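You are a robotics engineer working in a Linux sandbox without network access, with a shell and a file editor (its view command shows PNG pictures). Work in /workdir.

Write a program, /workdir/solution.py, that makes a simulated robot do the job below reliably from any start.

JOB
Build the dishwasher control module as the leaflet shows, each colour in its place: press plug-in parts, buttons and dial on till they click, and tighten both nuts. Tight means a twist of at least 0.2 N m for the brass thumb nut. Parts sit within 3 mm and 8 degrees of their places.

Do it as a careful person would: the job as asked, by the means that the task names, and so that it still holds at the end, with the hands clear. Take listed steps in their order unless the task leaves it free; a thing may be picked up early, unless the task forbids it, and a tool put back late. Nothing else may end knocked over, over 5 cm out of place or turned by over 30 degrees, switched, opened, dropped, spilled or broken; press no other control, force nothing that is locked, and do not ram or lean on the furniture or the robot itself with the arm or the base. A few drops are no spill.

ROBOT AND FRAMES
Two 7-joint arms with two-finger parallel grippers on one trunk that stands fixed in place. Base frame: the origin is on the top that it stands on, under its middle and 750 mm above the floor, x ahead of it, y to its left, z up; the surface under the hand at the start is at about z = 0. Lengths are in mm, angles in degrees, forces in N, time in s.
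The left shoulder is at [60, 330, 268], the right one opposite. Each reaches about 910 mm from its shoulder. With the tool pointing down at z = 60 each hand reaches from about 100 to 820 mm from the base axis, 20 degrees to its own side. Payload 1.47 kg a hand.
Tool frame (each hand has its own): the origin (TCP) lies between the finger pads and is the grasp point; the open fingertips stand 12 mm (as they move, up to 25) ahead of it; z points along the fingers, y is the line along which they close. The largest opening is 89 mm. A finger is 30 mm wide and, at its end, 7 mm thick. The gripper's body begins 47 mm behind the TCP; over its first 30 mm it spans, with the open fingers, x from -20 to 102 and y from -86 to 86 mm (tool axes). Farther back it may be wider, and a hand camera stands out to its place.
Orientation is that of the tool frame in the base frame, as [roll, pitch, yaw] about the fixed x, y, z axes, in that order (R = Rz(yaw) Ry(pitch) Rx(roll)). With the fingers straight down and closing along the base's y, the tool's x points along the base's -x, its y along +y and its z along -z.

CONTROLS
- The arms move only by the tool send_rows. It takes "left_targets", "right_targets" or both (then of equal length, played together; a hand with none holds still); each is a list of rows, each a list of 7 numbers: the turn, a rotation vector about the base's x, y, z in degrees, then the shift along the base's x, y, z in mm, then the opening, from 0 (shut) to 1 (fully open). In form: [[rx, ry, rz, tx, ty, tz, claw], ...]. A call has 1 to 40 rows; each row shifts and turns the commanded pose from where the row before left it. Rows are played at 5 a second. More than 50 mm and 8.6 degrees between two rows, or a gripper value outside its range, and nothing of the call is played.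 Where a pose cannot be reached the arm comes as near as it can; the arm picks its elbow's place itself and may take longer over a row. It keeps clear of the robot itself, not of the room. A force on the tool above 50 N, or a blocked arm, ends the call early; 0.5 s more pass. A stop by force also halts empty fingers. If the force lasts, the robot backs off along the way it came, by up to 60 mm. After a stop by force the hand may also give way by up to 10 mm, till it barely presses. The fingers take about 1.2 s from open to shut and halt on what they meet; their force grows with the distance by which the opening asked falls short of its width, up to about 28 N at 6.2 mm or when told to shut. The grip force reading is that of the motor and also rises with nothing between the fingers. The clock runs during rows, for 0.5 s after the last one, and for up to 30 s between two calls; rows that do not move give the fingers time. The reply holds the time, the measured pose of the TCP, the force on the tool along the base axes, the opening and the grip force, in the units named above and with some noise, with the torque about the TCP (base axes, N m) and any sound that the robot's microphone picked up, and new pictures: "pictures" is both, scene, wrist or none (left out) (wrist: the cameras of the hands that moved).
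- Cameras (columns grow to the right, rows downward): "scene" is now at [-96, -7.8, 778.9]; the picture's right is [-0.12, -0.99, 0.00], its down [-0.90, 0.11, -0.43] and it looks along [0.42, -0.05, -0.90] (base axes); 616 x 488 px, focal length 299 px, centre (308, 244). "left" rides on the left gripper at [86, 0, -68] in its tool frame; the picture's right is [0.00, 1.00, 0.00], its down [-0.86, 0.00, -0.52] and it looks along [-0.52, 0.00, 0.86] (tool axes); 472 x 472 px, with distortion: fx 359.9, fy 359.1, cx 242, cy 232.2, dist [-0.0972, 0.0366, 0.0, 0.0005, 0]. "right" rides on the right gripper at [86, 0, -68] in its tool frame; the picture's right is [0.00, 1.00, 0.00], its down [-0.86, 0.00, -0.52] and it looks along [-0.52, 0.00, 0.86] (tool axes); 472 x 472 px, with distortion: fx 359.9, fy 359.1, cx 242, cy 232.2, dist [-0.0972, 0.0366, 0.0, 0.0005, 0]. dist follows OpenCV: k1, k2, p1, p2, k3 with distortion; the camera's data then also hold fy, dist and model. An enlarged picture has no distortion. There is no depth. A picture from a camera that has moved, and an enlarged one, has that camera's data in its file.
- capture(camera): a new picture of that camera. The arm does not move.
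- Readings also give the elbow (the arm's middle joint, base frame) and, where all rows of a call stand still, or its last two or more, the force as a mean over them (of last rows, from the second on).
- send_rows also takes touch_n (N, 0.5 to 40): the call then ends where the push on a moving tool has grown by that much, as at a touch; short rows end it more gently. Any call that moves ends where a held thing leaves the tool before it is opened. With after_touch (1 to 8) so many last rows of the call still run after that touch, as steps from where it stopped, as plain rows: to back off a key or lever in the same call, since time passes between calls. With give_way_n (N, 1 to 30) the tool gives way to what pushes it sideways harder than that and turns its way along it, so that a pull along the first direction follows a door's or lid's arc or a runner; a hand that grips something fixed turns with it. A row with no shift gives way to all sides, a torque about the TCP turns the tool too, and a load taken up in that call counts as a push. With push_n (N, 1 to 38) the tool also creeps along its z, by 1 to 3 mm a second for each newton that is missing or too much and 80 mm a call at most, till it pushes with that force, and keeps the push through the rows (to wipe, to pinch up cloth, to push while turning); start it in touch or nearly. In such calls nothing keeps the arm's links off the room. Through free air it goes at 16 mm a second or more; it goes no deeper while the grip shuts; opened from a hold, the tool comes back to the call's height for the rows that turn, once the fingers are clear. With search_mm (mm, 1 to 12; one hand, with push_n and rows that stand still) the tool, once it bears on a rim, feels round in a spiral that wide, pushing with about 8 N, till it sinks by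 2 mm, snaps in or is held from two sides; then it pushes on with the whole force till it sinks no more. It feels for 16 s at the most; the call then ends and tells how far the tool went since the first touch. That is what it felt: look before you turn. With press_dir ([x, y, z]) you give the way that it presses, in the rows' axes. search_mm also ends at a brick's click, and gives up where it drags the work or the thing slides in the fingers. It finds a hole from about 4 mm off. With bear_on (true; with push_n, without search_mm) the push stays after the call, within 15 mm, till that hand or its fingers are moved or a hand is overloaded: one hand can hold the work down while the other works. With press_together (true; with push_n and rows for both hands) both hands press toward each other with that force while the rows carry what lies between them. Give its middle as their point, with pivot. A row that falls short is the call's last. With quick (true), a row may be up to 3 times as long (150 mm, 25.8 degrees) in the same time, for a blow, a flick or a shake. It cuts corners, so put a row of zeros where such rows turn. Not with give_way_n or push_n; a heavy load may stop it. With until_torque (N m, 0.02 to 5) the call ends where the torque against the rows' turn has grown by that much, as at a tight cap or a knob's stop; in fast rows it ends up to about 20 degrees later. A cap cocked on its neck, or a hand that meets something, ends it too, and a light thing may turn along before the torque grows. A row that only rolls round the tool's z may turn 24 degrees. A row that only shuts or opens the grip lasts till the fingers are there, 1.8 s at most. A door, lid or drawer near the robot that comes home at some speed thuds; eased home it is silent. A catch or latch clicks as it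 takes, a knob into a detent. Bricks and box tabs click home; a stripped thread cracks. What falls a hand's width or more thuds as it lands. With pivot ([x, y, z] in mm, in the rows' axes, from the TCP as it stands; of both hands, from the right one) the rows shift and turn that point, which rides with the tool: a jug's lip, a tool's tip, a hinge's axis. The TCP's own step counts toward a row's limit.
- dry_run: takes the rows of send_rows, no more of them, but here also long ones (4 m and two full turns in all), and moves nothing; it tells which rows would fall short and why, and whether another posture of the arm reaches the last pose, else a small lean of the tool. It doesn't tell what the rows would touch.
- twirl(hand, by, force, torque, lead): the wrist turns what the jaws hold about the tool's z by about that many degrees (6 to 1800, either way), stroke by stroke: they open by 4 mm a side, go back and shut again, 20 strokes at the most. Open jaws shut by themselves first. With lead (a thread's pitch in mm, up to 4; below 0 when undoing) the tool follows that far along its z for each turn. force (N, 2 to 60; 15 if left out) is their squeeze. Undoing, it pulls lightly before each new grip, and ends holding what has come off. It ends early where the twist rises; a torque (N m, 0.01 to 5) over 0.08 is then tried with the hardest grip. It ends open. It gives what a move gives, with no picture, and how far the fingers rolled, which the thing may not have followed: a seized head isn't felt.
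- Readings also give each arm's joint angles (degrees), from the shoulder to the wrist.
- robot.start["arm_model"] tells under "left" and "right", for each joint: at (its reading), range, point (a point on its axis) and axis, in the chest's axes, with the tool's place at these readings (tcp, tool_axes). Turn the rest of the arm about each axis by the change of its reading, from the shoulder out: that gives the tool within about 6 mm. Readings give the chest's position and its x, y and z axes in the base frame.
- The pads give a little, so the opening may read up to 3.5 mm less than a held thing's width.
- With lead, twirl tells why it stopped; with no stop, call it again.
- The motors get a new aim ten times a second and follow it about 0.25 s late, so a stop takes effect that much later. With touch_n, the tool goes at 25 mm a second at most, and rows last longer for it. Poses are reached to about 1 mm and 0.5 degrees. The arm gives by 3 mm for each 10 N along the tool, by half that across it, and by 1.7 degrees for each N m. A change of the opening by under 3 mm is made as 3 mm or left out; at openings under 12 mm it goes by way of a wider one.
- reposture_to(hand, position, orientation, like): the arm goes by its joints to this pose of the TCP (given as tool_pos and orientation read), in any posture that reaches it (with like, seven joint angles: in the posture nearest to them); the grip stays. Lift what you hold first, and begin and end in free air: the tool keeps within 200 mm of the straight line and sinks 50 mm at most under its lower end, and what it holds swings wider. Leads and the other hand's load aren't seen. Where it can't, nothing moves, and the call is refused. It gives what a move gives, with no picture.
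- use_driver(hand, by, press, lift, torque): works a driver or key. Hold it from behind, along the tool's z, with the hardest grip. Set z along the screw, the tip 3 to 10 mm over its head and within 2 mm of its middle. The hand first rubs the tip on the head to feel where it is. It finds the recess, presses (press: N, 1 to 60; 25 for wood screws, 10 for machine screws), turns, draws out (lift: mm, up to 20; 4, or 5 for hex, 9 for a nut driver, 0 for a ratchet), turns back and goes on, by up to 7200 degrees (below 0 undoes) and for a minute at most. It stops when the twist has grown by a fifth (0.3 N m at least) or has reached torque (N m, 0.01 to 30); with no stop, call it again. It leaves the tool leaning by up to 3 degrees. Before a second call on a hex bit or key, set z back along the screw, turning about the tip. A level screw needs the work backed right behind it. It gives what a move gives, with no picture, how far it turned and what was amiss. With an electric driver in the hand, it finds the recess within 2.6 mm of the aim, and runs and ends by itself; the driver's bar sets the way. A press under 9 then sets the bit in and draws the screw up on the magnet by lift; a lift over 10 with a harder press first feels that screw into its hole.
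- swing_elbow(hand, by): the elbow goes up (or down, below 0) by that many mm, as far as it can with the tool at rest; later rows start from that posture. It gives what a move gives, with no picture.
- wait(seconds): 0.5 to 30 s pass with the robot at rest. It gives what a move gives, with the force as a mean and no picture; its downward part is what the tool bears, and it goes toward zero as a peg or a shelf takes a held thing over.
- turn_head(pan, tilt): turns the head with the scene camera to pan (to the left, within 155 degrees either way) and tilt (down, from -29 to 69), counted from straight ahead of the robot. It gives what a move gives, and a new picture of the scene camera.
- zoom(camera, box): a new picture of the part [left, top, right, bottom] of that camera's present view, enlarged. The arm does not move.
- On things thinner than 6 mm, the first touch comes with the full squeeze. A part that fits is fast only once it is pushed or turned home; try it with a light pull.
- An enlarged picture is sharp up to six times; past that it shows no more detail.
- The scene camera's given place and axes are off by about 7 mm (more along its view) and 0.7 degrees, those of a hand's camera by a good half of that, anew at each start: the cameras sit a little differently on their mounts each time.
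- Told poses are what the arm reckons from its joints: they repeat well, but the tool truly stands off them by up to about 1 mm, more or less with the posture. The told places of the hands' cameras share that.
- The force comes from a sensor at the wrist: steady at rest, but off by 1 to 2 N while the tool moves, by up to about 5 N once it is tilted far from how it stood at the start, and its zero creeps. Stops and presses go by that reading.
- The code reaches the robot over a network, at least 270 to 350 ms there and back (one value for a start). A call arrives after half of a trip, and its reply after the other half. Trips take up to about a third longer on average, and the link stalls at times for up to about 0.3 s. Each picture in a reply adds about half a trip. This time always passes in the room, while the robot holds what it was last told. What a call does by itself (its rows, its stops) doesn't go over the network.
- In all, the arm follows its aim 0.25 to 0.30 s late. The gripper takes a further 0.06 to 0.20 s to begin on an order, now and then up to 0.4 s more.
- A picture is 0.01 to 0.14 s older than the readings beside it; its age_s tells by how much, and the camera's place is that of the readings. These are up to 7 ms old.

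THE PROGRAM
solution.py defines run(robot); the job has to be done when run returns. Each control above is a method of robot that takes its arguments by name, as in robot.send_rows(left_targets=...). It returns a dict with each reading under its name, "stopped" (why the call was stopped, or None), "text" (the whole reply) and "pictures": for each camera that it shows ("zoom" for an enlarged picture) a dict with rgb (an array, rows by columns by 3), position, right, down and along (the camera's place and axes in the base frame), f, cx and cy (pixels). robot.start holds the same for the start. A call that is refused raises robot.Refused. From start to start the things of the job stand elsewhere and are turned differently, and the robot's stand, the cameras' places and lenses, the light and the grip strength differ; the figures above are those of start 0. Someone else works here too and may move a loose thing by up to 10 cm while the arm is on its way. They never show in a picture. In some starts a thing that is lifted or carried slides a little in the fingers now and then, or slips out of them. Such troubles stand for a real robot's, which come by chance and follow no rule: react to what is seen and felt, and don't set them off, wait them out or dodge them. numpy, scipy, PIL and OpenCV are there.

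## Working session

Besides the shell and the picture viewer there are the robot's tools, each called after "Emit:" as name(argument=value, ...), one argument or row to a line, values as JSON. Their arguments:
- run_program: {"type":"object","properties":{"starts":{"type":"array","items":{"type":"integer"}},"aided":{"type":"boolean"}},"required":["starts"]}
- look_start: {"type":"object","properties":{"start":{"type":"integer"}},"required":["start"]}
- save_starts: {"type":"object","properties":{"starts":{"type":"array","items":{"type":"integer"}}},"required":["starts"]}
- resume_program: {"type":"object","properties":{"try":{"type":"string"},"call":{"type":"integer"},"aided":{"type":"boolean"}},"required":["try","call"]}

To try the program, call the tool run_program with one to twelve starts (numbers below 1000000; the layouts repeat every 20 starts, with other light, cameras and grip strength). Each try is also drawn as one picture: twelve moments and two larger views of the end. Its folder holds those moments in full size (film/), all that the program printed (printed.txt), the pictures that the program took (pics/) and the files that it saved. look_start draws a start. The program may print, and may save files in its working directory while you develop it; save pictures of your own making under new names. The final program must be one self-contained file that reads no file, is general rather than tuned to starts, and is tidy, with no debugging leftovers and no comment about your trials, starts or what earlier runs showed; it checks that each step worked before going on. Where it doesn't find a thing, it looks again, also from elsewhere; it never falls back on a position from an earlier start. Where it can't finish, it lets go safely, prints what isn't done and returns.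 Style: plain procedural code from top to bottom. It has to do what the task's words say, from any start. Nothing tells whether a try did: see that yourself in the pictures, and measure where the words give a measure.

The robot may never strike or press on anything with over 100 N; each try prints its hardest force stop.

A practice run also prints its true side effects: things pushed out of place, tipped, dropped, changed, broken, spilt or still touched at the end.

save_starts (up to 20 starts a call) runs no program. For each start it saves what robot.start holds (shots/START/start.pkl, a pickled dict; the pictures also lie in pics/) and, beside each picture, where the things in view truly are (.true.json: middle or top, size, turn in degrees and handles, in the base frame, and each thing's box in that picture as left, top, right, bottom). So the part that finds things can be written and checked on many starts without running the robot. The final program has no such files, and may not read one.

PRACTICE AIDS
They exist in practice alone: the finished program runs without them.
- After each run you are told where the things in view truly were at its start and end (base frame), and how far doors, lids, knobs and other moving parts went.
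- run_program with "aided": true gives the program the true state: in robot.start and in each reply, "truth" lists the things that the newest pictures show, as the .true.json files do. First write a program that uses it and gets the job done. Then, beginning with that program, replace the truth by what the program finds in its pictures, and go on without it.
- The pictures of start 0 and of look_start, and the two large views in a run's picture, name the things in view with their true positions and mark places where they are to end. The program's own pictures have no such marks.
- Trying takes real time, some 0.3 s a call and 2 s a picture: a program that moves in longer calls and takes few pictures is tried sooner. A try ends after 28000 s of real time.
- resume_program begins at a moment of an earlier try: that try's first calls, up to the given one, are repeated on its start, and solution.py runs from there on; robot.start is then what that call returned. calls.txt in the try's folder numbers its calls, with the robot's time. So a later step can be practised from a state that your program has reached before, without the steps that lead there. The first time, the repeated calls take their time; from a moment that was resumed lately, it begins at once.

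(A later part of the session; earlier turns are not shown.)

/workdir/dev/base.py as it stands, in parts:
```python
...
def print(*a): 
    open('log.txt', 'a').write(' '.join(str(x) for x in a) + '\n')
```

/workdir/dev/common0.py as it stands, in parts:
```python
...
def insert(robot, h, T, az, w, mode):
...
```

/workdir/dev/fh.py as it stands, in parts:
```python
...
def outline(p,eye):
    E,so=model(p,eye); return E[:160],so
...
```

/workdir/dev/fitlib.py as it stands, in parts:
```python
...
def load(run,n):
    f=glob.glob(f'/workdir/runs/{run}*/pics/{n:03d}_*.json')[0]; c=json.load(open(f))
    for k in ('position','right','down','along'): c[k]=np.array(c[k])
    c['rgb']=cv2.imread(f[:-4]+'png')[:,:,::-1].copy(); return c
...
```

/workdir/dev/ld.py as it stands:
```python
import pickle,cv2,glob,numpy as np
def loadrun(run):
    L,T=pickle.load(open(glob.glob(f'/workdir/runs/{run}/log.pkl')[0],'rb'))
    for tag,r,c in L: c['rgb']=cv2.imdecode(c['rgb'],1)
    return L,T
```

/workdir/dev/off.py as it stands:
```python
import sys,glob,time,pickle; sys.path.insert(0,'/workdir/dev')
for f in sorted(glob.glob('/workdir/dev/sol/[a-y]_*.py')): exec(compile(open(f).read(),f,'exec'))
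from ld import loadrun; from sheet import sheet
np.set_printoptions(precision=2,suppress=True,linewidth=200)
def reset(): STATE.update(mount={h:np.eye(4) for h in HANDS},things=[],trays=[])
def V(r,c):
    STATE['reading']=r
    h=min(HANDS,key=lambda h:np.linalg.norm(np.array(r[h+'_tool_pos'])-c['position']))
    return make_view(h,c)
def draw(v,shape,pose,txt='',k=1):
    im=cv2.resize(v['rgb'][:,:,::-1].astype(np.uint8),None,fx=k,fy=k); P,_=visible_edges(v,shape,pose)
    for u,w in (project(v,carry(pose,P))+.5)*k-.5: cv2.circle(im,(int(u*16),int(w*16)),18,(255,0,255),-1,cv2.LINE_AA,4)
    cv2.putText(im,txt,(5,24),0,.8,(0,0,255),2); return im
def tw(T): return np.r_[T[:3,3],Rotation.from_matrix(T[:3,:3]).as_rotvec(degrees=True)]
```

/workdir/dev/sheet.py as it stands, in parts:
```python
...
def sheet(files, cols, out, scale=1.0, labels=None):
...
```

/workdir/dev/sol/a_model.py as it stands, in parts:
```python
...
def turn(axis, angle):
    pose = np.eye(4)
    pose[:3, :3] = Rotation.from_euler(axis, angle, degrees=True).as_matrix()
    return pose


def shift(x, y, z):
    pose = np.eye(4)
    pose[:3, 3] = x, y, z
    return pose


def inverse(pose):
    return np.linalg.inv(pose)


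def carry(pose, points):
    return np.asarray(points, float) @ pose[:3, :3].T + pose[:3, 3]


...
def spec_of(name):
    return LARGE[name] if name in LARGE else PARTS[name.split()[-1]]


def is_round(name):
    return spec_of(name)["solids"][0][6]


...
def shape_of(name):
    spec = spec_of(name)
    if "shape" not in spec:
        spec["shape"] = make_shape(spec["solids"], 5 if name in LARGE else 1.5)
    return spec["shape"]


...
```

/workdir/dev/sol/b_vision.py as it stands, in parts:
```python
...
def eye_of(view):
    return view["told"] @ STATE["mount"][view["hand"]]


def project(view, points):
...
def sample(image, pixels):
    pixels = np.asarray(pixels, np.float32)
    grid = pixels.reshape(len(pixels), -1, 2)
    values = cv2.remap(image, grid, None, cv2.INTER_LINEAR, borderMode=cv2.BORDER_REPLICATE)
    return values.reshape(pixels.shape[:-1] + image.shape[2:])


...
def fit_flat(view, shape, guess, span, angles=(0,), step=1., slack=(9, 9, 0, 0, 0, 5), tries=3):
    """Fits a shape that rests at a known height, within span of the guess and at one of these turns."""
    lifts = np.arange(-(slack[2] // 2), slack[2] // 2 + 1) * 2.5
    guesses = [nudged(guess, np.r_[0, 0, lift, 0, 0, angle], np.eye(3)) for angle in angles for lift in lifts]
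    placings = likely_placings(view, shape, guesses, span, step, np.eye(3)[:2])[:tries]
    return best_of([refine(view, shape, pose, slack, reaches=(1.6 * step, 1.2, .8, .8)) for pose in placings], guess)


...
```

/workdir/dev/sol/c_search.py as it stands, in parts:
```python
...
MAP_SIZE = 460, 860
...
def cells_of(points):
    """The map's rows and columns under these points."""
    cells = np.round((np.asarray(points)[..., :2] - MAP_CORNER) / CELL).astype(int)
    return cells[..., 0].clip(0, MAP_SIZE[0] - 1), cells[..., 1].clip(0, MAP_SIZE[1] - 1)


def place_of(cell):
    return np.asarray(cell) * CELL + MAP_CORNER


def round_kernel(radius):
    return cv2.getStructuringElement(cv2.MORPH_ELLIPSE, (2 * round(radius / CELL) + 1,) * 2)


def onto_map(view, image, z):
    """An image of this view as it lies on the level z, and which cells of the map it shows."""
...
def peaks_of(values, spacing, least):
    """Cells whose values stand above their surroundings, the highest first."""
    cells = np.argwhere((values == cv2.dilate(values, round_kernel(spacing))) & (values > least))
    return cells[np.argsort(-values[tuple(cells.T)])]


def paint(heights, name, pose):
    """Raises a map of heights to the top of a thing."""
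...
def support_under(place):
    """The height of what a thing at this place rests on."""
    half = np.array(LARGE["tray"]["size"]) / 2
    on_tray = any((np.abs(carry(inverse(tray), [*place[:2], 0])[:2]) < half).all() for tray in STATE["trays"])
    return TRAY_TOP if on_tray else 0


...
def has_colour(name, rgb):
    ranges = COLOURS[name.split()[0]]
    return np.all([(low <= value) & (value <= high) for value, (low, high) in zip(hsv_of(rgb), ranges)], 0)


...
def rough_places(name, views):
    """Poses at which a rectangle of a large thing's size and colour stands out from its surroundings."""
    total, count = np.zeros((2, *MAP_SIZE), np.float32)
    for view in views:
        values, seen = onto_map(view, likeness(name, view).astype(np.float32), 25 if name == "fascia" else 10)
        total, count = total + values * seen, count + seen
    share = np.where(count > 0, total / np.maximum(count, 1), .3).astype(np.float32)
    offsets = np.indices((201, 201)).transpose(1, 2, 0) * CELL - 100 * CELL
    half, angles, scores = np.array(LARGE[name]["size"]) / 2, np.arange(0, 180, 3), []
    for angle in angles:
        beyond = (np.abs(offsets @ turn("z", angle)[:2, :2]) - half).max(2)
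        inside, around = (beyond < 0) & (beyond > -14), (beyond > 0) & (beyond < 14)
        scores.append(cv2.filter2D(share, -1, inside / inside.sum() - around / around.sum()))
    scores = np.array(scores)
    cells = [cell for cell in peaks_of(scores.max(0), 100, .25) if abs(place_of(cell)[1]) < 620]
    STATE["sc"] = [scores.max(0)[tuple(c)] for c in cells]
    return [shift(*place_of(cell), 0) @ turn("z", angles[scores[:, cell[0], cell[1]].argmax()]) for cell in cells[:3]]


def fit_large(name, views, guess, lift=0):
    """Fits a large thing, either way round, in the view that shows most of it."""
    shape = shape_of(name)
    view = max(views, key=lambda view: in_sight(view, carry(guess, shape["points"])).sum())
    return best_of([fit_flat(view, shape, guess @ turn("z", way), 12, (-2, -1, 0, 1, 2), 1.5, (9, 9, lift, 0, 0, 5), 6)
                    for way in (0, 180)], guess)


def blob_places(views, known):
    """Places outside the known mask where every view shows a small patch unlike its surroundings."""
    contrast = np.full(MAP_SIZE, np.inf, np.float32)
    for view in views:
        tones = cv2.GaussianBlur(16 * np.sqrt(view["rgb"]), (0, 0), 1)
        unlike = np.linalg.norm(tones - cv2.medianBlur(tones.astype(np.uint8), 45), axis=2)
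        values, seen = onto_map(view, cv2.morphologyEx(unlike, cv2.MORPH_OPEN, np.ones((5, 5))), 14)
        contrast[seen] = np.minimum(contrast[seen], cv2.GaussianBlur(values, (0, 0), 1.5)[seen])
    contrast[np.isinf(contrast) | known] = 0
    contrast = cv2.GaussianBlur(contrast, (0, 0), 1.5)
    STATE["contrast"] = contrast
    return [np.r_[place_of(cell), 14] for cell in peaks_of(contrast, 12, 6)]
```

```bash
cd /workdir && python3 - <<'E'
s=open('dev/sol/c_search.py').read()
s=s.replace('''    STATE["sc"] = [scores.max(0)[tuple(c)] for c in cells]
    return [shift(*place_of(cell), 0) @ turn("z", angles[scores[:, cell[0], cell[1]].argmax()]) for cell in cells[:3]]
''','''    return [(scores[:, i, j].max(), shift(*place_of((i, j)), 0) @ turn("z", angles[scores[:, i, j].argmax()]))
            for i, j in cells[:3]]
''')
s=s.replace('"""Poses at which a rectangle','"""Scores and poses at which a rectangle').replace(" of a large thing's size and colour stands out from its surroundings."," of a large thing's size and colour stands out.")
s=s.replace("def fit_large(name, views, guess, lift=0):","def fit_large(name, views, guess, span, lift=0):").replace('turn("z", way), 12,','turn("z", way), span,')
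s+='''

def rest_poses(name, place):
    """The ways in which a small part can rest at this place."""
    width, depth, height = spec_of(name)["size"]
    ways = [(height, np.eye(4)), (depth, turn("x", 90))]
    if not is_round(name):
        ways.append((width, turn("y", 90)))
    if name == "nut":
        ways.append((height, turn("x", 180)))
    return [shift(*place[:2], support_under(place) + tall / 2) @ way for tall, way in ways]


def fit_resting(view, name, rest, span):
    """Fits a small part that rests in this way, at any turn."""
    spins = is_round(name) and abs(rest[2, 2]) > .7
    angles = (0,) if spins else np.arange(0, 180, 160 / max(spec_of(name)["size"]))
    if name == "nut" and not spins:
        angles = np.arange(0, 360, 8)
    return fit_flat(view, shape_of(name), rest, span, angles, slack=(9, 9, .5, 1, 1, 0 if spins else 9))


def surface_colour(view, name, pose):
    """The usual colour of the face that a part turns upward."""
    half = np.array(spec_of(name)["size"]) / 2
    up = np.abs(pose[2, :3]).argmax()
    angles = np.radians(np.arange(0, 360, 10))
    ring = np.insert(np.c_[np.cos(angles), np.sin(angles)], up, 0, axis=1)
    if not is_round(name):
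        ring /= np.abs(ring).max(1, keepdims=True)
    points = ring * half * (.6 if is_round(name) and (up != 2 or name == "nut") else .85)
    points[:, up] = np.sign(pose[2, up]) * half[up] * .95
    return np.median(sample(view["rgb"], project(view, carry(pose, points))), 0)


def mark_contrast(view, name, pose):
    """Which end of a part faces the camera, and how much its middle differs from its border."""
    solid = spec_of(name)["solids"][0]
    end = 1 if carry(inverse(pose), eye_of(view)[:3, 3])[2] > 0 else -1
    grid = (np.indices((21, 21)).reshape(2, -1).T - 10) / 10 * .82
    reach = np.linalg.norm(grid, axis=1) if is_round(name) else np.abs(grid).max(1)
    points = np.c_[grid * solid[2:4] / 2, np.full(len(grid), solid[5] * end)]
    tones = 16 * np.sqrt(sample(cv2.GaussianBlur(view["rgb"], (0, 0), 2), project(view, carry(pose, points))))
    unlike = np.linalg.norm(tones - np.median(tones[(reach > .7) & (reach < .85)], 0), axis=1)
    return end, np.percentile(unlike[reach < .65], 93)


def identify(view, place, names, span):
    """The part that the view shows at this place: the quality of its fit, its name and its pose."""
    around = np.c_[(np.indices((17, 17)).reshape(2, -1).T - 8) * 1.5 + place[:2], np.full(289, 15)]
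    colours = sample(view["rgb"], project(view, around))
    names = [name for name in names if has_colour(name, colours).sum() > 12]
    found = []
    for kind in {name.split()[-1] for name in names}:
        for rest in rest_poses(kind, place):
            quality, pose = fit_resting(view, kind, rest, span)
            colour = surface_colour(view, kind, pose)
            found += [(quality, name, pose) for name in names if name.endswith(kind) and has_colour(name, colour)]
    STATE["found"] = found
    return max(found, key=lambda entry: entry[0], default=(0, None, None))
'''
open('dev/sol/c_search.py','w').write(s)
E
cat >> dev/off.py <<'E'
ALL=sorted({n for n,*_ in PLUG_INS+NUTS+KNOBS})
def setup(s,L,fast=True):
    M=pickle.load(open('/workdir/dev/mounts.pkl','rb')); STATE['mount']=M[s]
    import os
    f=f'/workdir/dev/cache/{s}.pkl'; os.makedirs('/workdir/dev/cache',exist_ok=True)
    if not os.path.exists(f):
        vs=[V(r,c) for tag,r,c in L if tag=='survey']; D={}
        D['trays']=[fit_large('tray',vs,g,3)[1] for sc,g in rough_places('tray',vs) if sc>.45]
        for n in ('housing','board','fascia'):
            D[n]=max(((sc*q,p) for sc,g in rough_places(n,vs) for q,p in [fit_large(n,vs,shift(0,0,8*(n!='housing'))@g,12)]),key=lambda e:e[0])[1]
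        pickle.dump(D,open(f,'wb'))
    D=pickle.load(open(f,'rb')); STATE['trays']=D['trays']; return D
E
cat > dev/t8.py <<'E'
exec(open('/workdir/dev/off.py').read())
ims=[]
for s in range(10):
    reset(); L,T=loadrun(f'012_start{s}'); D=setup(s,L)
    vs=[V(r,c) for tag,r,c in L if tag=='survey']
    H=np.zeros(MAP_SIZE,np.float32)
    for n in ('housing','board','fascia'): paint(H,n,D[n])
    known=cv2.dilate(H,round_kernel(8))>0
    parts=[t for t in T if 'centre' in t and max(t.get('size',[99]))<50]
    for h in HANDS:
        B=blob_places([v for v in vs if v['hand']==h],known); C=STATE['contrast']
        B=[b for b in B if abs(b[1])<700]
        tr=[];miss=[];used=set()
        for t in parts:
            if (t['centre'][1]>0)!=(h=='left'): continue
            d=[np.linalg.norm(b[:2]-t['centre'][:2]) for b in B]; k=int(np.argmin(d))
            if d[k]<(20 if 'display' in t['name'] else 8): tr.append((int(C[cells_of(B[k])]),int(d[k]))); used.add(k)
            else: miss.append((t['name'],t['centre'],round(d[k])))
        print(s,h,sorted(tr)[:3],'maxd',max(x[1] for x in tr),'miss',miss,'false',[int(C[cells_of(b)]) for k,b in enumerate(B) if k not in used])
        if s in (0,3,7):
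            im=cv2.applyColorMap((C*4).clip(0,255).astype(np.uint8),cv2.COLORMAP_INFERNO)
            for b in B: cv2.circle(im,tuple(int(x) for x in cells_of(b)[::-1]),9,(0,255,0),1)
            ims.append(im[::-1,::-1][40:420].copy())
sheet(ims,2,'/workdir/dev/s1.png')
E
python3 dev/t8.py
```

```text
0 left [(31, 6), (33, 1), (33, 5)] maxd 11 miss [] false [143, 117, 112, 110, 108, 98, 90, 81, 72, 66, 65, 64, 62, 52, 50, 49, 47, 45, 45, 43, 40, 39, 39, 37, 32, 32, 31, 29, 27, 25, 25, 25, 23, 23, 22, 22, 22, 22, 22, 22, 21, 21, 21, 21, 20, 20, 20, 20, 19, 19, 19, 19, 19, 18, 18, 17, 17, 17, 17, 16, 16, 15, 15, 12, 12, 11, 11, 11, 10, 10, 10, 10, 9, 9, 9, 8, 8, 8, 8, 8, 8, 8, 7, 7, 7, 6, 6, 6, 6, 6]
0 right [(25, 1), (36, 7), (49, 7)] maxd 7 miss [] false [141, 126, 84, 82, 78, 77, 76, 75, 74, 71, 70, 66, 65, 63, 61, 60, 58, 55, 50, 50, 50, 45, 44, 43, 43, 42, 42, 39, 38, 36, 35, 35, 33, 33, 32, 32, 32, 29, 27, 27, 26, 25, 25, 25, 24, 24, 24, 23, 22, 22, 21, 21, 21, 21, 20, 20, 20, 19, 18, 18, 17, 17, 16, 16, 15, 14, 13, 13, 11, 11, 9, 9, 8, 8, 8, 7, 7, 7, 6, 6, 6, 6]
1 left [(38, 17), (56, 0), (60, 4)] maxd 17 miss [('plug-in relay', [318.0, 352.0, 19.0], 12), ('round board fuse', [321.0, 248.0, 17.0], 9), ('round board fuse', [322.0, 196.0, 17.0], 9), ('yellow coding plug', [369.0, 237.0, 17.0], 9)] false [152, 124, 112, 90, 89, 87, 86, 78, 70, 69, 62, 56, 55, 53, 49, 48, 47, 43, 42, 42, 42, 40, 40, 40, 39, 38, 37, 37, 37, 36, 35, 34, 30, 30, 30, 28, 28, 28, 26, 26, 26, 25, 24, 24, 24, 23, 23, 23, 22, 22, 21, 20, 20, 20, 20, 20, 19, 19, 19, 19, 18, 18, 18, 17, 17, 16, 15, 14, 14, 14, 14, 14, 14, 13, 13, 12, 12, 11, 11, 11, 11, 11, 11, 10, 10, 10, 10, 9, 9, 9, 8, 8, 8, 8, 8, 7, 7, 7, 7, 7, 6, 6, 6, 6]
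1 right [(25, 6), (47, 1), (68, 4)] maxd 6 miss [('brass thumb nut', [384.0, -455.0, 16.0], 8)] false [157, 94, 87, 84, 82, 80, 78, 75, 74, 69, 69, 66, 65, 63, 60, 57, 54, 53, 52, 49, 49, 48, 46, 45, 44, 42, 42, 40, 39, 38, 37, 37, 36, 35, 34, 33, 33, 33, 33, 32, 32, 30, 29, 29, 29, 28, 25, 25, 24, 24, 24, 24, 24, 23, 23, 22, 22, 22, 22, 21, 21, 20, 20, 20, 18, 16, 16, 15, 15, 13, 13, 13, 12, 12, 12, 11, 11, 10, 9, 8, 7, 6, 6, 6, 6]
2 left [(45, 7), (60, 3), (61, 2)] maxd 11 miss [('plug-in relay', [349.0, 394.0, 19.0], 14), ('round board fuse', [349.0, 238.0, 17.0], 11), ('round board fuse', [365.0, 173.0, 14.0], 9), ('yellow coding plug', [397.0, 226.0, 17.0], 9)] false [156, 120, 112, 95, 94, 94, 86, 84, 79, 73, 68, 65, 62, 59, 59, 57, 48, 47, 47, 46, 44, 43, 43, 43, 42, 42, 41, 41, 40, 40, 39, 38, 37, 37, 35, 29, 28, 27, 27, 27, 26, 25, 24, 24, 24, 24, 23, 23, 22, 22, 21, 21, 21, 21, 19, 19, 18, 17, 17, 16, 16, 15, 14, 14, 13, 13, 12, 12, 12, 11, 11, 11, 10, 9, 9, 8, 8, 8, 8, 7, 7, 7, 7, 7, 7, 7, 6, 6, 6, 6, 6, 6, 6, 6]
2 right [(46, 2), (70, 2), (93, 1)] maxd 2 miss [('brass thumb nut', [426.0, -479.0, 16.0], 21), ('brass thumb nut', [425.0, -432.0, 16.0], 21), ('white button cap', [240.0, -301.0, 7.0], 14)] false [140, 90, 90, 80, 79, 77, 76, 75, 70, 69, 67, 65, 63, 60, 59, 59, 50, 49, 47, 47, 46, 42, 42, 42, 41, 41, 40, 39, 39, 37, 36, 36, 35, 35, 34, 32, 31, 29, 28, 27, 26, 24, 24, 24, 24, 21, 21, 21, 20, 20, 20, 19, 19, 19, 19, 19, 18, 18, 18, 17, 16, 16, 15, 15, 14, 14, 14, 13, 12, 12, 12, 12, 12, 11, 11, 10, 10, 9, 8, 8, 8, 8, 7]
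3 left [(35, 14), (44, 6), (75, 1)] maxd 14 miss [('plug-in relay', [349.0, 342.0, 19.0], 10), ('round board fuse', [371.0, 198.0, 14.0], 26), ('yellow coding plug', [346.0, 171.0, 14.0], 14)] false [157, 134, 127, 124, 117, 99, 97, 91, 79, 77, 77, 77, 74, 69, 65, 65, 64, 63, 59, 48, 45, 44, 43, 43, 41, 38, 37, 36, 34, 34, 33, 32, 32, 31, 30, 29, 29, 29, 29, 29, 28, 28, 26, 26, 25, 25, 24, 24, 23, 21, 21, 21, 21, 20, 20, 20, 20, 19, 19, 19, 19, 17, 16, 16, 16, 14, 14, 13, 13, 13, 13, 12, 12, 11, 11, 11, 10, 10, 10, 10, 9, 9, 9, 9, 8, 8, 8, 8, 7, 7, 7, 6, 6, 6]
3 right [(64, 2), (96, 2), (112, 2)] maxd 2 miss [('brass thumb nut', [404.0, -329.0, 16.0], 19)] false [140, 137, 99, 84, 83, 81, 81, 80, 78, 78, 77, 75, 72, 70, 67, 61, 59, 49, 48, 47, 44, 43, 42, 42, 40, 40, 40, 39, 39, 37, 37, 36, 35, 34, 34, 32, 25, 25, 23, 23, 21, 20, 20, 20, 20, 19, 18, 18, 18, 16, 16, 15, 15, 14, 14, 14, 13, 13, 13, 12, 12, 11, 10, 10, 9, 9, 8, 8, 6, 6]
4 left [(31, 7), (41, 7), (77, 6)] maxd 7 miss [('plug-in relay', [282.0, 624.0, 8.0], 11), ('plug-in relay', [299.0, 492.0, 19.0], 14), ('plug-in relay', [299.0, 440.0, 19.0], 15), ('yellow coding plug', [347.0, 376.0, 17.0], 11), ('round board fuse', [299.0, 388.0, 17.0], 8)] false [139, 133, 121, 109, 106, 95, 95, 94, 86, 84, 83, 68, 66, 65, 64, 60, 59, 59, 59, 58, 56, 55, 54, 54, 54, 52, 52, 51, 50, 50, 49, 48, 48, 46, 44, 41, 40, 40, 40, 40, 38, 36, 36, 35, 35, 35, 32, 32, 32, 31, 31, 28, 27, 27, 26, 26, 26, 25, 25, 25, 24, 24, 23, 23, 23, 23, 22, 22, 21, 21, 20, 20, 19, 19, 17, 17, 17, 17, 16, 15, 15, 14, 14, 13, 13, 12, 11, 11, 10, 9, 8, 8, 7, 7, 6, 6, 6]
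4 right [(44, 1), (61, 1), (68, 5)] maxd 6 miss [('carrot top', [517.0, -352.0, 12.0], 9), ('celery stub', [500.0, -391.0, 12.0], 8), ('white button cap', [319.0, -113.0, 7.0], 11)] false [143, 135, 115, 114, 107, 100, 95, 88, 85, 80, 76, 76, 74, 71, 70, 67, 60, 59, 59, 57, 53, 52, 50, 50, 46, 46, 46, 45, 41, 40, 40, 35, 35, 35, 34, 33, 32, 31, 31, 29, 28, 28, 27, 27, 26, 25, 25, 25, 24, 22, 22, 22, 21, 21, 21, 20, 20, 20, 19, 19, 19, 19, 19, 19, 18, 18, 16, 16, 16, 15, 14, 13, 13, 13, 12, 12, 12, 11, 11, 11, 11, 11, 11, 10, 10, 10, 10, 10, 10, 10, 9, 9, 9, 8, 8, 8, 8, 8, 8, 8, 8, 8, 7, 7, 7, 7, 7, 7, 7, 7, 6, 6, 6, 6, 6]
5 left [(31, 13), (33, 7), (51, 6)] maxd 13 miss [('plug-in relay', [354.0, 284.0, 16.0], 8)] false [153, 127, 112, 98, 97, 95, 92, 75, 73, 71, 66, 62, 60, 56, 55, 49, 48, 46, 45, 43, 42, 40, 39, 38, 38, 37, 33, 32, 30, 30, 30, 29, 29, 29, 27, 27, 25, 25, 24, 24, 24, 24, 24, 24, 23, 22, 21, 20, 20, 20, 19, 19, 19, 18, 18, 18, 17, 17, 17, 16, 16, 15, 15, 15, 14, 13, 13, 13, 13, 12, 12, 12, 11, 11, 11, 10, 9, 9, 9, 9, 8, 8, 7, 7, 7, 7, 7, 7, 6, 6]
5 right [(47, 2), (61, 2), (89, 2)] maxd 2 miss [('brass thumb nut', [404.0, -350.0, 16.0], 19), ('brass thumb nut', [405.0, -436.0, 16.0], 19)] false [142, 95, 87, 85, 80, 78, 75, 72, 70, 61, 59, 58, 56, 55, 52, 49, 47, 46, 44, 44, 43, 42, 41, 41, 40, 40, 40, 39, 36, 35, 35, 32, 31, 30, 30, 28, 28, 25, 25, 25, 24, 23, 23, 23, 23, 22, 22, 21, 21, 20, 19, 19, 19, 18, 18, 18, 17, 17, 16, 16, 15, 14, 13, 13, 12, 12, 12, 12, 11, 10, 10, 8, 7, 6]
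6 left [(28, 17), (32, 4), (34, 1)] maxd 17 miss [('plug-in relay', [349.0, 342.0, 19.0], 9)] false [157, 120, 112, 93, 91, 85, 83, 83, 72, 71, 64, 63, 61, 52, 49, 47, 47, 47, 45, 43, 41, 41, 40, 40, 39, 39, 38, 37, 31, 30, 30, 29, 28, 27, 27, 26, 26, 25, 24, 24, 24, 23, 23, 23, 23, 23, 22, 21, 20, 20, 19, 19, 19, 17, 17, 17, 17, 16, 15, 15, 15, 13, 13, 13, 12, 12, 12, 12, 11, 11, 11, 10, 10, 10, 10, 9, 9, 9, 9, 9, 8, 8, 8, 7, 7, 7, 7, 7, 7, 7, 6, 6, 6, 6, 6, 6, 6, 6, 6]
6 right [(46, 3), (69, 1), (71, 2)] maxd 3 miss [('brass thumb nut', [405.0, -422.0, 16.0], 19)] false [153, 93, 88, 87, 83, 81, 79, 78, 69, 67, 67, 63, 62, 57, 54, 49, 47, 47, 47, 46, 45, 44, 43, 42, 42, 41, 40, 39, 38, 36, 36, 36, 31, 30, 30, 30, 29, 29, 28, 27, 26, 25, 25, 24, 24, 24, 24, 23, 23, 22, 22, 21, 21, 20, 20, 20, 19, 19, 19, 19, 17, 17, 17, 16, 16, 16, 16, 15, 15, 15, 13, 13, 12, 12, 12, 11, 10, 10, 9, 7, 7, 6]
7 left [(35, 2), (37, 7), (69, 2)] maxd 10 miss [('plug-in relay', [349.0, 342.0, 19.0], 8), ('round board fuse', [370.0, 195.0, 14.0], 22)] false [151, 130, 124, 118, 105, 105, 92, 86, 81, 77, 74, 67, 67, 61, 58, 56, 54, 51, 49, 47, 46, 46, 43, 42, 41, 41, 38, 37, 36, 35, 35, 33, 31, 30, 28, 28, 26, 26, 25, 24, 23, 23, 22, 22, 21, 21, 21, 20, 20, 20, 18, 18, 18, 17, 17, 17, 16, 16, 16, 15, 15, 14, 13, 12, 12, 12, 11, 10, 10, 10, 10, 10, 9, 9, 9, 9, 8, 8, 8, 8, 7, 7, 7, 6, 6, 6, 6, 6]
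7 right [(49, 5), (61, 0), (88, 7)] maxd 7 miss [('brass thumb nut', [358.0, -384.0, 16.0], 12), ('white button cap', [435.0, -256.0, 7.0], 9)] false [147, 137, 125, 121, 115, 111, 103, 94, 82, 81, 78, 77, 77, 73, 67, 66, 65, 61, 55, 50, 50, 49, 49, 47, 47, 41, 39, 37, 37, 35, 35, 33, 32, 30, 30, 29, 28, 28, 27, 26, 25, 24, 23, 21, 21, 20, 19, 19, 18, 18, 18, 17, 17, 17, 16, 15, 14, 14, 13, 9, 8, 8, 6]
8 left [(29, 3), (37, 2), (44, 4)] maxd 13 miss [('plug-in relay', [349.0, 342.0, 19.0], 13), ('round board fuse', [349.0, 238.0, 17.0], 10), ('round board fuse', [349.0, 186.0, 17.0], 9)] false [150, 128, 110, 104, 104, 94, 88, 80, 77, 69, 67, 58, 58, 56, 56, 54, 47, 46, 45, 44, 42, 41, 41, 41, 40, 39, 38, 37, 37, 36, 36, 36, 36, 35, 35, 33, 33, 32, 30, 29, 28, 27, 27, 26, 25, 24, 24, 24, 23, 22, 22, 22, 21, 21, 20, 20, 19, 18, 17, 17, 17, 16, 15, 15, 15, 15, 15, 15, 14, 13, 12, 12, 12, 12, 12, 11, 11, 11, 11, 10, 10, 10, 10, 9, 9, 8, 8, 8, 8, 8, 8, 8, 7, 7, 7, 7, 7, 6, 6, 6, 6]
8 right [(28, 3), (45, 0), (61, 1)] maxd 3 miss [('white button cap', [285.0, -300.0, 7.0], 11)] false [141, 127, 115, 110, 87, 80, 79, 78, 78, 74, 71, 70, 67, 56, 56, 53, 50, 47, 46, 44, 42, 41, 41, 40, 39, 38, 37, 37, 36, 36, 33, 33, 32, 32, 29, 28, 28, 27, 26, 26, 25, 24, 24, 23, 22, 22, 22, 22, 21, 21, 21, 20, 20, 20, 19, 16, 15, 15, 15, 14, 13, 13, 12, 12, 11, 11, 11, 11, 11, 11, 11, 10, 10, 10, 9, 8, 8, 8, 8, 6]
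9 left [(44, 5), (47, 7), (64, 5)] maxd 14 miss [('plug-in relay', [299.0, 392.0, 19.0], 11)] false [161, 151, 129, 125, 111, 102, 101, 95, 93, 93, 84, 79, 76, 69, 67, 67, 66, 65, 60, 56, 54, 52, 50, 50, 49, 49, 48, 47, 46, 43, 41, 41, 40, 39, 39, 36, 36, 32, 32, 31, 29, 29, 28, 27, 27, 26, 25, 25, 25, 24, 24, 23, 23, 23, 22, 22, 22, 22, 21, 21, 21, 20, 20, 19, 19, 19, 19, 18, 18, 18, 17, 16, 16, 16, 16, 16, 15, 15, 14, 14, 14, 13, 13, 11, 11, 10, 10, 10, 10, 9, 9, 9, 8, 7, 7, 7, 6]
9 right [(36, 5), (58, 2), (71, 5)] maxd 5 miss [('red button cap', [386.0, -437.0, 15.0], 13)] false [145, 115, 115, 112, 111, 109, 105, 100, 93, 88, 83, 78, 78, 76, 76, 74, 70, 70, 69, 67, 66, 65, 65, 65, 63, 58, 55, 53, 50, 45, 40, 39, 39, 38, 37, 37, 37, 37, 36, 36, 36, 36, 35, 35, 34, 33, 33, 31, 31, 30, 28, 26, 26, 26, 25, 23, 23, 23, 22, 21, 21, 20, 19, 19, 19, 19, 19, 18, 18, 17, 17, 17, 17, 16, 16, 16, 15, 13, 13, 12, 12, 11, 11, 10, 10, 10, 10, 10, 9, 9, 9, 9, 9, 9, 8, 7, 7, 6, 6, 6, 6, 6, 6]
```

View /workdir/dev/s1.png

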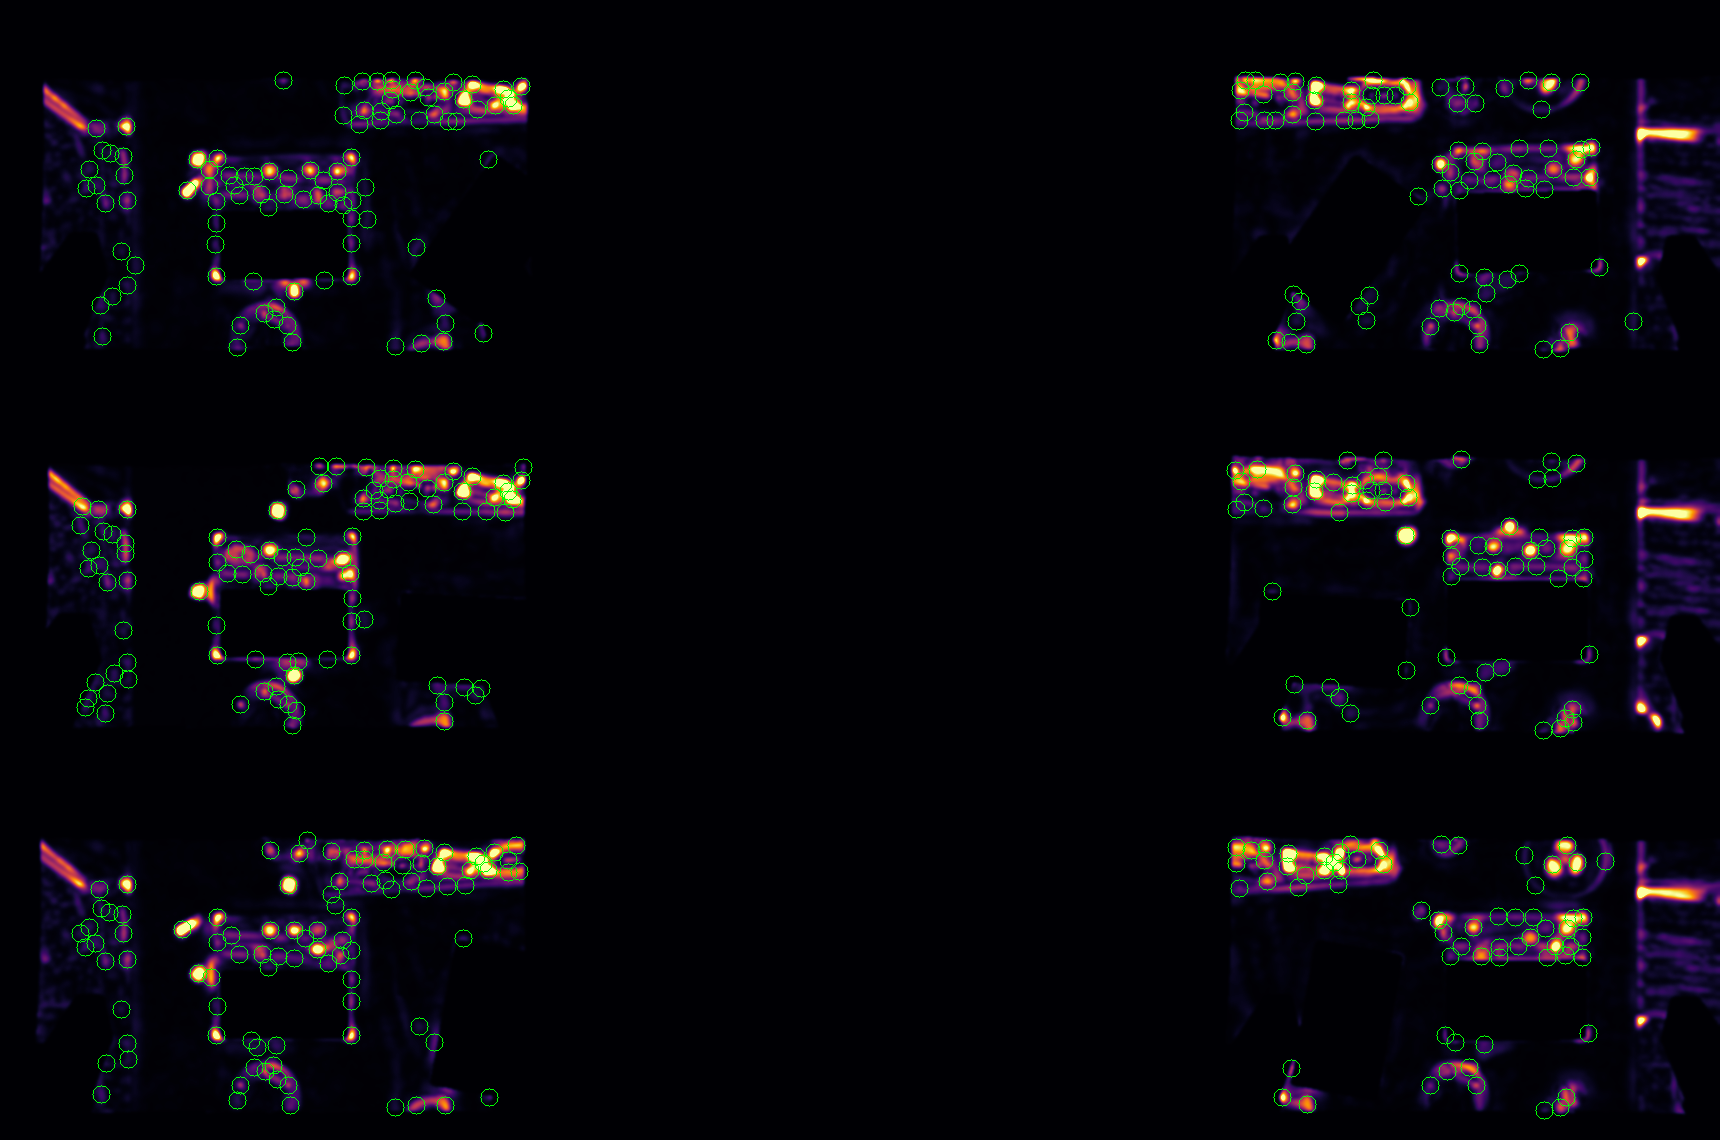

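```bash
cd /workdir && python3 - <<'E'
s=open('dev/sol/c_search.py').read()
a=s.index('def blob_places'); b=s.index('def rest_poses')
s=s[:a]+'''def enclosure(view):
    """For each pixel, the weakest of the edges that it meets within a part's width all round."""
    weakest = np.inf
    for angle in np.radians(np.arange(0, 360, 22.5)):
        cos, sin = float(np.cos(angle)), float(np.sin(angle))
        ray = cv2.line(np.zeros((41, 41), np.uint8), (20 + round(2 * cos), 20 + round(2 * sin)),
                       (20 + round(17 * cos), 20 + round(17 * sin)), 1)
        slope = np.linalg.norm(cos * view["slope_u"] + sin * view["slope_v"], axis=2)
        weakest = np.minimum(weakest, cv2.dilate(slope, ray))
    return np.sqrt(weakest)


def blob_places(views, known):
    """Places outside the known mask where every view shows a small closed outline."""
    closed = np.full(MAP_SIZE, np.inf, np.float32)
    for view in views:
        values, seen = onto_map(view, cv2.GaussianBlur(enclosure(view), (0, 0), 2), 14)
        closed[seen] = np.minimum(closed[seen], values[seen])
    closed[np.isinf(closed) | known] = 0
    closed = cv2.GaussianBlur(closed, (0, 0), 1.5)
    STATE["contrast"] = closed * 10
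    return [np.r_[place_of(cell), 14] for cell in peaks_of(closed, 10, 1.2)]


'''+s[b:]
open('dev/sol/c_search.py','w').write(s)
s=open('dev/t8.py').read()
s=s.replace("'false',[int(C[cells_of(b)]) for k,b in enumerate(B) if k not in used])","'false',[sum(C[cells_of(b)]>th for k,b in enumerate(B) if k not in used) for th in (12,16,20,25,30)])").replace("print(s,h,sorted(tr)[:3]","print(s,h,sorted(tr)[:3]").replace("(C*4)","(C*5)").replace("miss.append((t['name'],t['centre'],round(d[k])))","miss.append((t['name'][:12],round(d[k])))").replace("sum(C[cells_of(b)]>th for","sum(int(C[cells_of(b)]>th) for").replace("[40:420].copy()","[80:400,(0 if h=='left' else 320):(540 if h=='left' else 860)].copy()").replace("sheet(ims,2,'/workdir/dev/s1.png')","sheet(ims,2,'/workdir/dev/s1.png',1.2)")
open('dev/t8.py','w').write(s)
E
python3 dev/t8.py
```

```text
0 left [(29, 1), (31, 2), (33, 1)] maxd 6 miss [('plug-in rela', 21), ('round board ', 14), ('yellow codin', 44)] false [64, 33, 19, 11, 8]
0 right [(39, 2), (45, 0), (45, 1)] maxd 2 miss [] false [52, 28, 20, 10, 7]
1 left [(32, 2), (33, 1), (34, 2)] maxd 13 miss [('plug-in rela', 51), ('blue coding ', 33), ('yellow codin', 17)] false [75, 47, 30, 23, 14]
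1 right [(33, 1), (35, 2), (36, 0)] maxd 3 miss [] false [48, 33, 24, 14, 7]
2 left [(25, 3), (31, 2), (33, 1)] maxd 5 miss [('round board ', 23), ('blue coding ', 77)] false [74, 40, 23, 15, 12]
2 right [(31, 2), (33, 2), (34, 2)] maxd 4 miss [('white button', 123)] false [60, 37, 27, 16, 9]
3 left [(28, 5), (36, 1), (38, 3)] maxd 9 miss [('plug-in rela', 11), ('round board ', 26)] false [78, 48, 29, 20, 16]
3 right [(38, 0), (39, 3), (40, 1)] maxd 3 miss [] false [40, 30, 25, 13, 8]
4 left [(33, 13), (36, 2), (36, 2)] maxd 13 miss [('round board ', 22), ('white coding', 38)] false [85, 60, 39, 26, 17]
4 right [(27, 1), (33, 2), (34, 2)] maxd 2 miss [('blue button ', 16), ('white button', 63)] false [92, 46, 20, 15, 7]
5 left [(28, 5), (30, 1), (31, 2)] maxd 6 miss [] false [68, 39, 24, 15, 9]
5 right [(29, 2), (31, 2), (38, 2)] maxd 2 miss [('brass thumb ', 41)] false [43, 31, 20, 12, 4]
6 left [(21, 6), (26, 5), (33, 1)] maxd 6 miss [('board buzzer', 36)] false [68, 41, 26, 17, 12]
6 right [(33, 1), (34, 2), (39, 2)] maxd 2 miss [('brass thumb ', 33), ('green button', 9)] false [55, 35, 25, 14, 7]
7 left [(25, 5), (36, 1), (37, 1)] maxd 6 miss [('plug-in rela', 17), ('round board ', 28), ('board buzzer', 37), ('white coding', 38)] false [74, 38, 23, 14, 9]
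7 right [(28, 2), (31, 1), (36, 0)] maxd 3 miss [] false [42, 24, 18, 11, 8]
8 left [(30, 2), (32, 3), (34, 2)] maxd 5 miss [('plug-in rela', 40), ('round board ', 19), ('board buzzer', 54)] false [70, 36, 17, 13, 9]
8 right [(27, 1), (32, 0), (35, 2)] maxd 2 miss [] false [66, 29, 14, 11, 5]
9 left [(32, 1), (34, 2), (37, 1)] maxd 2 miss [('round board ', 34), ('timer displa', 56), ('white coding', 31), ('blue coding ', 32), ('yellow codin', 17)] false [95, 61, 37, 29, 17]
9 right [(29, 2), (31, 1), (32, 2)] maxd 2 miss [('brass thumb ', 43)] false [73, 39, 26, 15, 5]/workdir/dev/sol/c_search.py:115: RuntimeWarning: invalid value encountered in sqrt
  return np.sqrt(weakest)
/workdir/dev/t8.py:21: RuntimeWarning: invalid value encountered in cast
  im=cv2.applyColorMap((C*5).clip(0,255).astype(np.uint8),cv2.COLORMAP_INFERNO)
```

View /workdir/dev/s1.png

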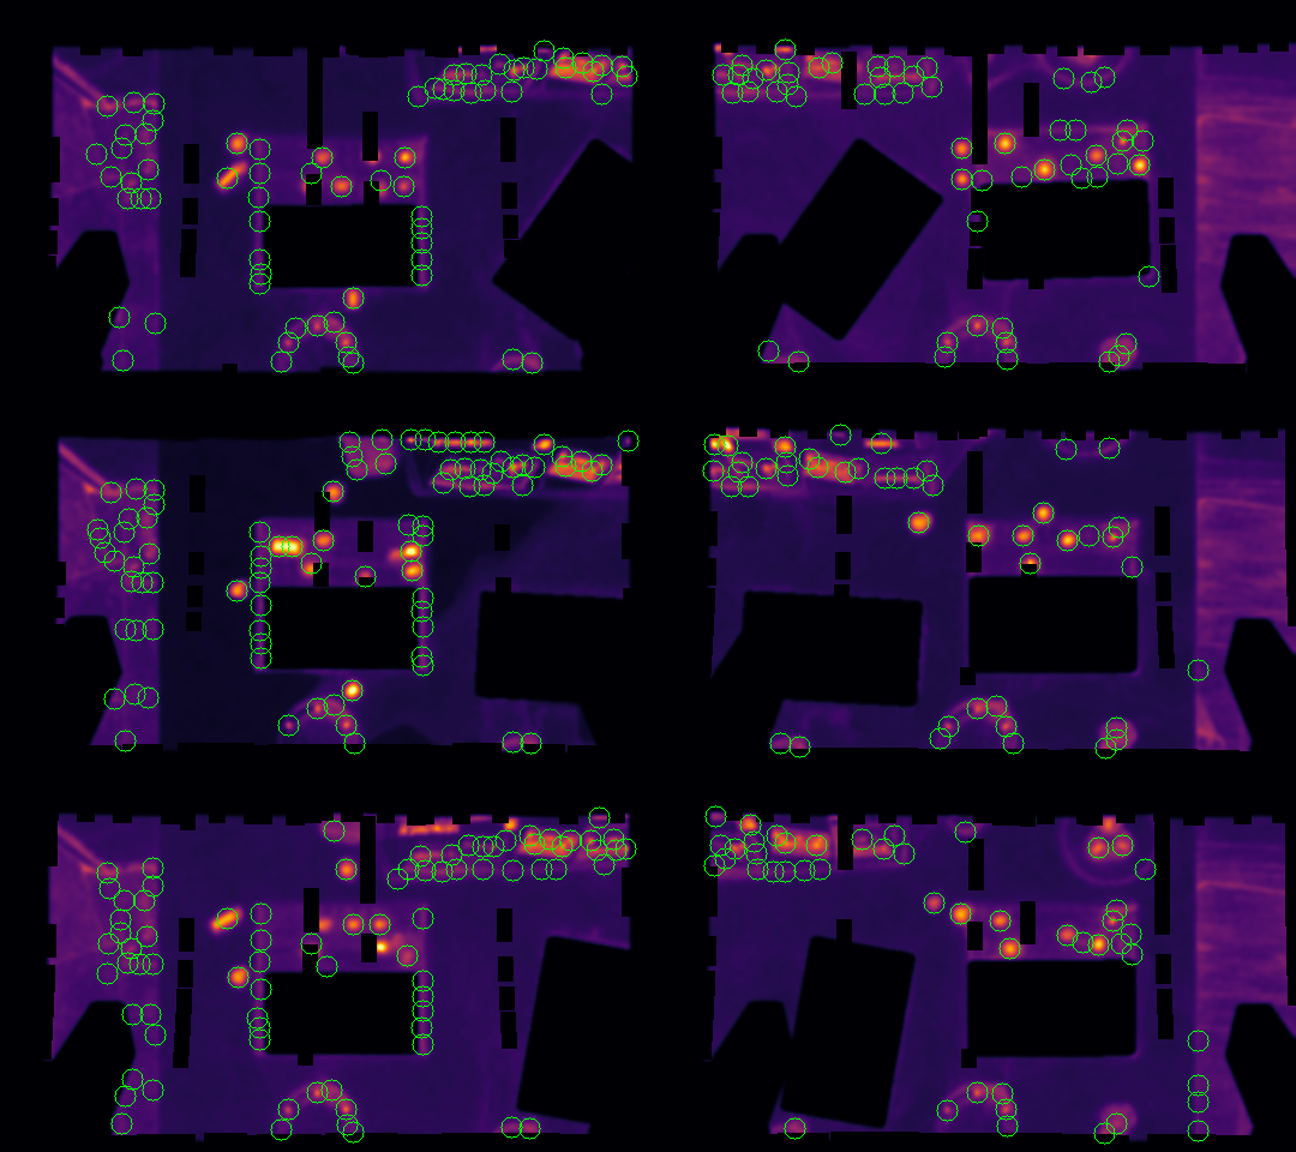

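```bash
cd /workdir && python3 - <<'E'
s=open('dev/sol/c_search.py').read()
s=s.replace("cv2.dilate(slope, ray))","cv2.dilate(slope, ray).clip(0))")
s=s.replace('''    closed[np.isinf(closed) | known] = 0
    closed = cv2.GaussianBlur(closed, (0, 0), 1.5)
    STATE["contrast"] = closed * 10
    return [np.r_[place_of(cell), 14] for cell in peaks_of(closed, 10, 1.2)]
''','''    open_ground = (np.isfinite(closed) & ~known).astype(np.float32)
    closed[open_ground == 0] = 0
    busy = cv2.GaussianBlur(closed, (0, 0), 20) / (cv2.GaussianBlur(open_ground, (0, 0), 20) + 1e-3)
    closed = cv2.GaussianBlur(closed, (0, 0), 1.5) - busy
    STATE["contrast"] = closed * 10
    return [np.r_[place_of(cell), 14] for cell in peaks_of(closed, 8, .3)]
''')
open('dev/sol/c_search.py','w').write(s)
s=open('dev/t8.py').read()
s=s.replace("(12,16,20,25,30)","(3,5,7,10,14)").replace("    known=cv2","    for c in ((60,330),(60,-330),(0,0)): cv2.circle(H,tuple(int(x) for x in cells_of(c)[::-1]),30,1,-1)\n    known=cv2").replace('round_kernel(8))>0','round_kernel(4))>0').replace('(C*5)','(C*9)')
open('dev/t8.py','w').write(s)
E
python3 dev/t8.py
```

```text
0 left [(11, 2), (16, 1), (19, 1)] maxd 8 miss [] false [72, 43, 31, 19, 13]
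0 right [(26, 2), (30, 1), (31, 0)] maxd 2 miss [] false [60, 41, 29, 16, 11]
1 left [(18, 1), (19, 2), (19, 2)] maxd 3 miss [] false [82, 59, 48, 28, 15]
1 right [(20, 1), (23, 0), (23, 2)] maxd 3 miss [] false [87, 53, 41, 25, 15]
2 left [(12, 3), (17, 2), (18, 2)] maxd 5 miss [] false [67, 46, 37, 22, 16]
2 right [(16, 0), (17, 2), (20, 2)] maxd 4 miss [('white button', 14)] false [58, 41, 33, 19, 13]
3 left [(17, 4), (23, 1), (24, 2)] maxd 9 miss [('round board ', 26)] false [81, 66, 49, 31, 17]
3 right [(26, 0), (28, 3), (30, 1)] maxd 3 miss [] false [61, 42, 34, 23, 10]
4 left [(16, 2), (20, 2), (21, 2)] maxd 10 miss [] false [80, 63, 49, 30, 16]
4 right [(14, 1), (20, 2), (20, 2)] maxd 2 miss [] false [85, 52, 37, 17, 12]
5 left [(13, 5), (16, 1), (17, 2)] maxd 8 miss [] false [82, 49, 38, 20, 12]
5 right [(17, 2), (17, 2), (23, 2)] maxd 2 miss [] false [69, 46, 32, 18, 12]
6 left [(8, 4), (13, 5), (19, 1)] maxd 6 miss [] false [75, 57, 43, 24, 15]
6 right [(19, 1), (19, 2), (22, 2)] maxd 2 miss [] false [80, 54, 35, 21, 12]
7 left [(8, 5), (11, 5), (20, 2)] maxd 6 miss [] false [67, 48, 33, 21, 15]
7 right [(18, 2), (19, 2), (23, 0)] maxd 3 miss [] false [57, 32, 27, 18, 12]
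8 left [(16, 1), (17, 2), (18, 3)] maxd 5 miss [] false [61, 47, 33, 17, 12]
8 right [(16, 0), (17, 1), (20, 2)] maxd 2 miss [] false [75, 47, 29, 16, 10]
9 left [(16, 1), (17, 1), (19, 2)] maxd 6 miss [] false [78, 58, 44, 31, 17]
9 right [(17, 2), (19, 1), (20, 2)] maxd 2 miss [] false [81, 54, 38, 20, 12]
```

```bash
cd /workdir && cat > dev/t9.py <<'E'
exec(open('/workdir/dev/off.py').read())
ims=[]
for s,P in ((2,(240,-301,7)),(3,(371,198,14)),(6,(367,196,14)),(7,(370,195,14))):
    reset(); L,T=loadrun(f'012_start{s}'); D=setup(s,L)
    for tag,r,c in L:
        if tag=='survey' or (tag[0] in('far','near') and np.linalg.norm(np.array(tag[1]['centre'][:2])-P[:2])<3):
            v=V(r,c)
            if (v['hand']=='left')!=(P[1]>0): continue
            if tag=='survey':
                u=project(v,P); ims.append(cv2.resize(cv2.getRectSubPix(c['rgb'][:,:,::-1].copy(),(80,80),tuple(u)),(300,300),interpolation=cv2.INTER_CUBIC))
            else: ims.append(cv2.resize(c['rgb'][:,:,::-1],(300,300)))
    while len(ims)%5: ims.append(ims[-1]*0)
sheet(ims,5,'/workdir/dev/s1.png')
E
python3 dev/t9.py
```

```text
(no output)
```

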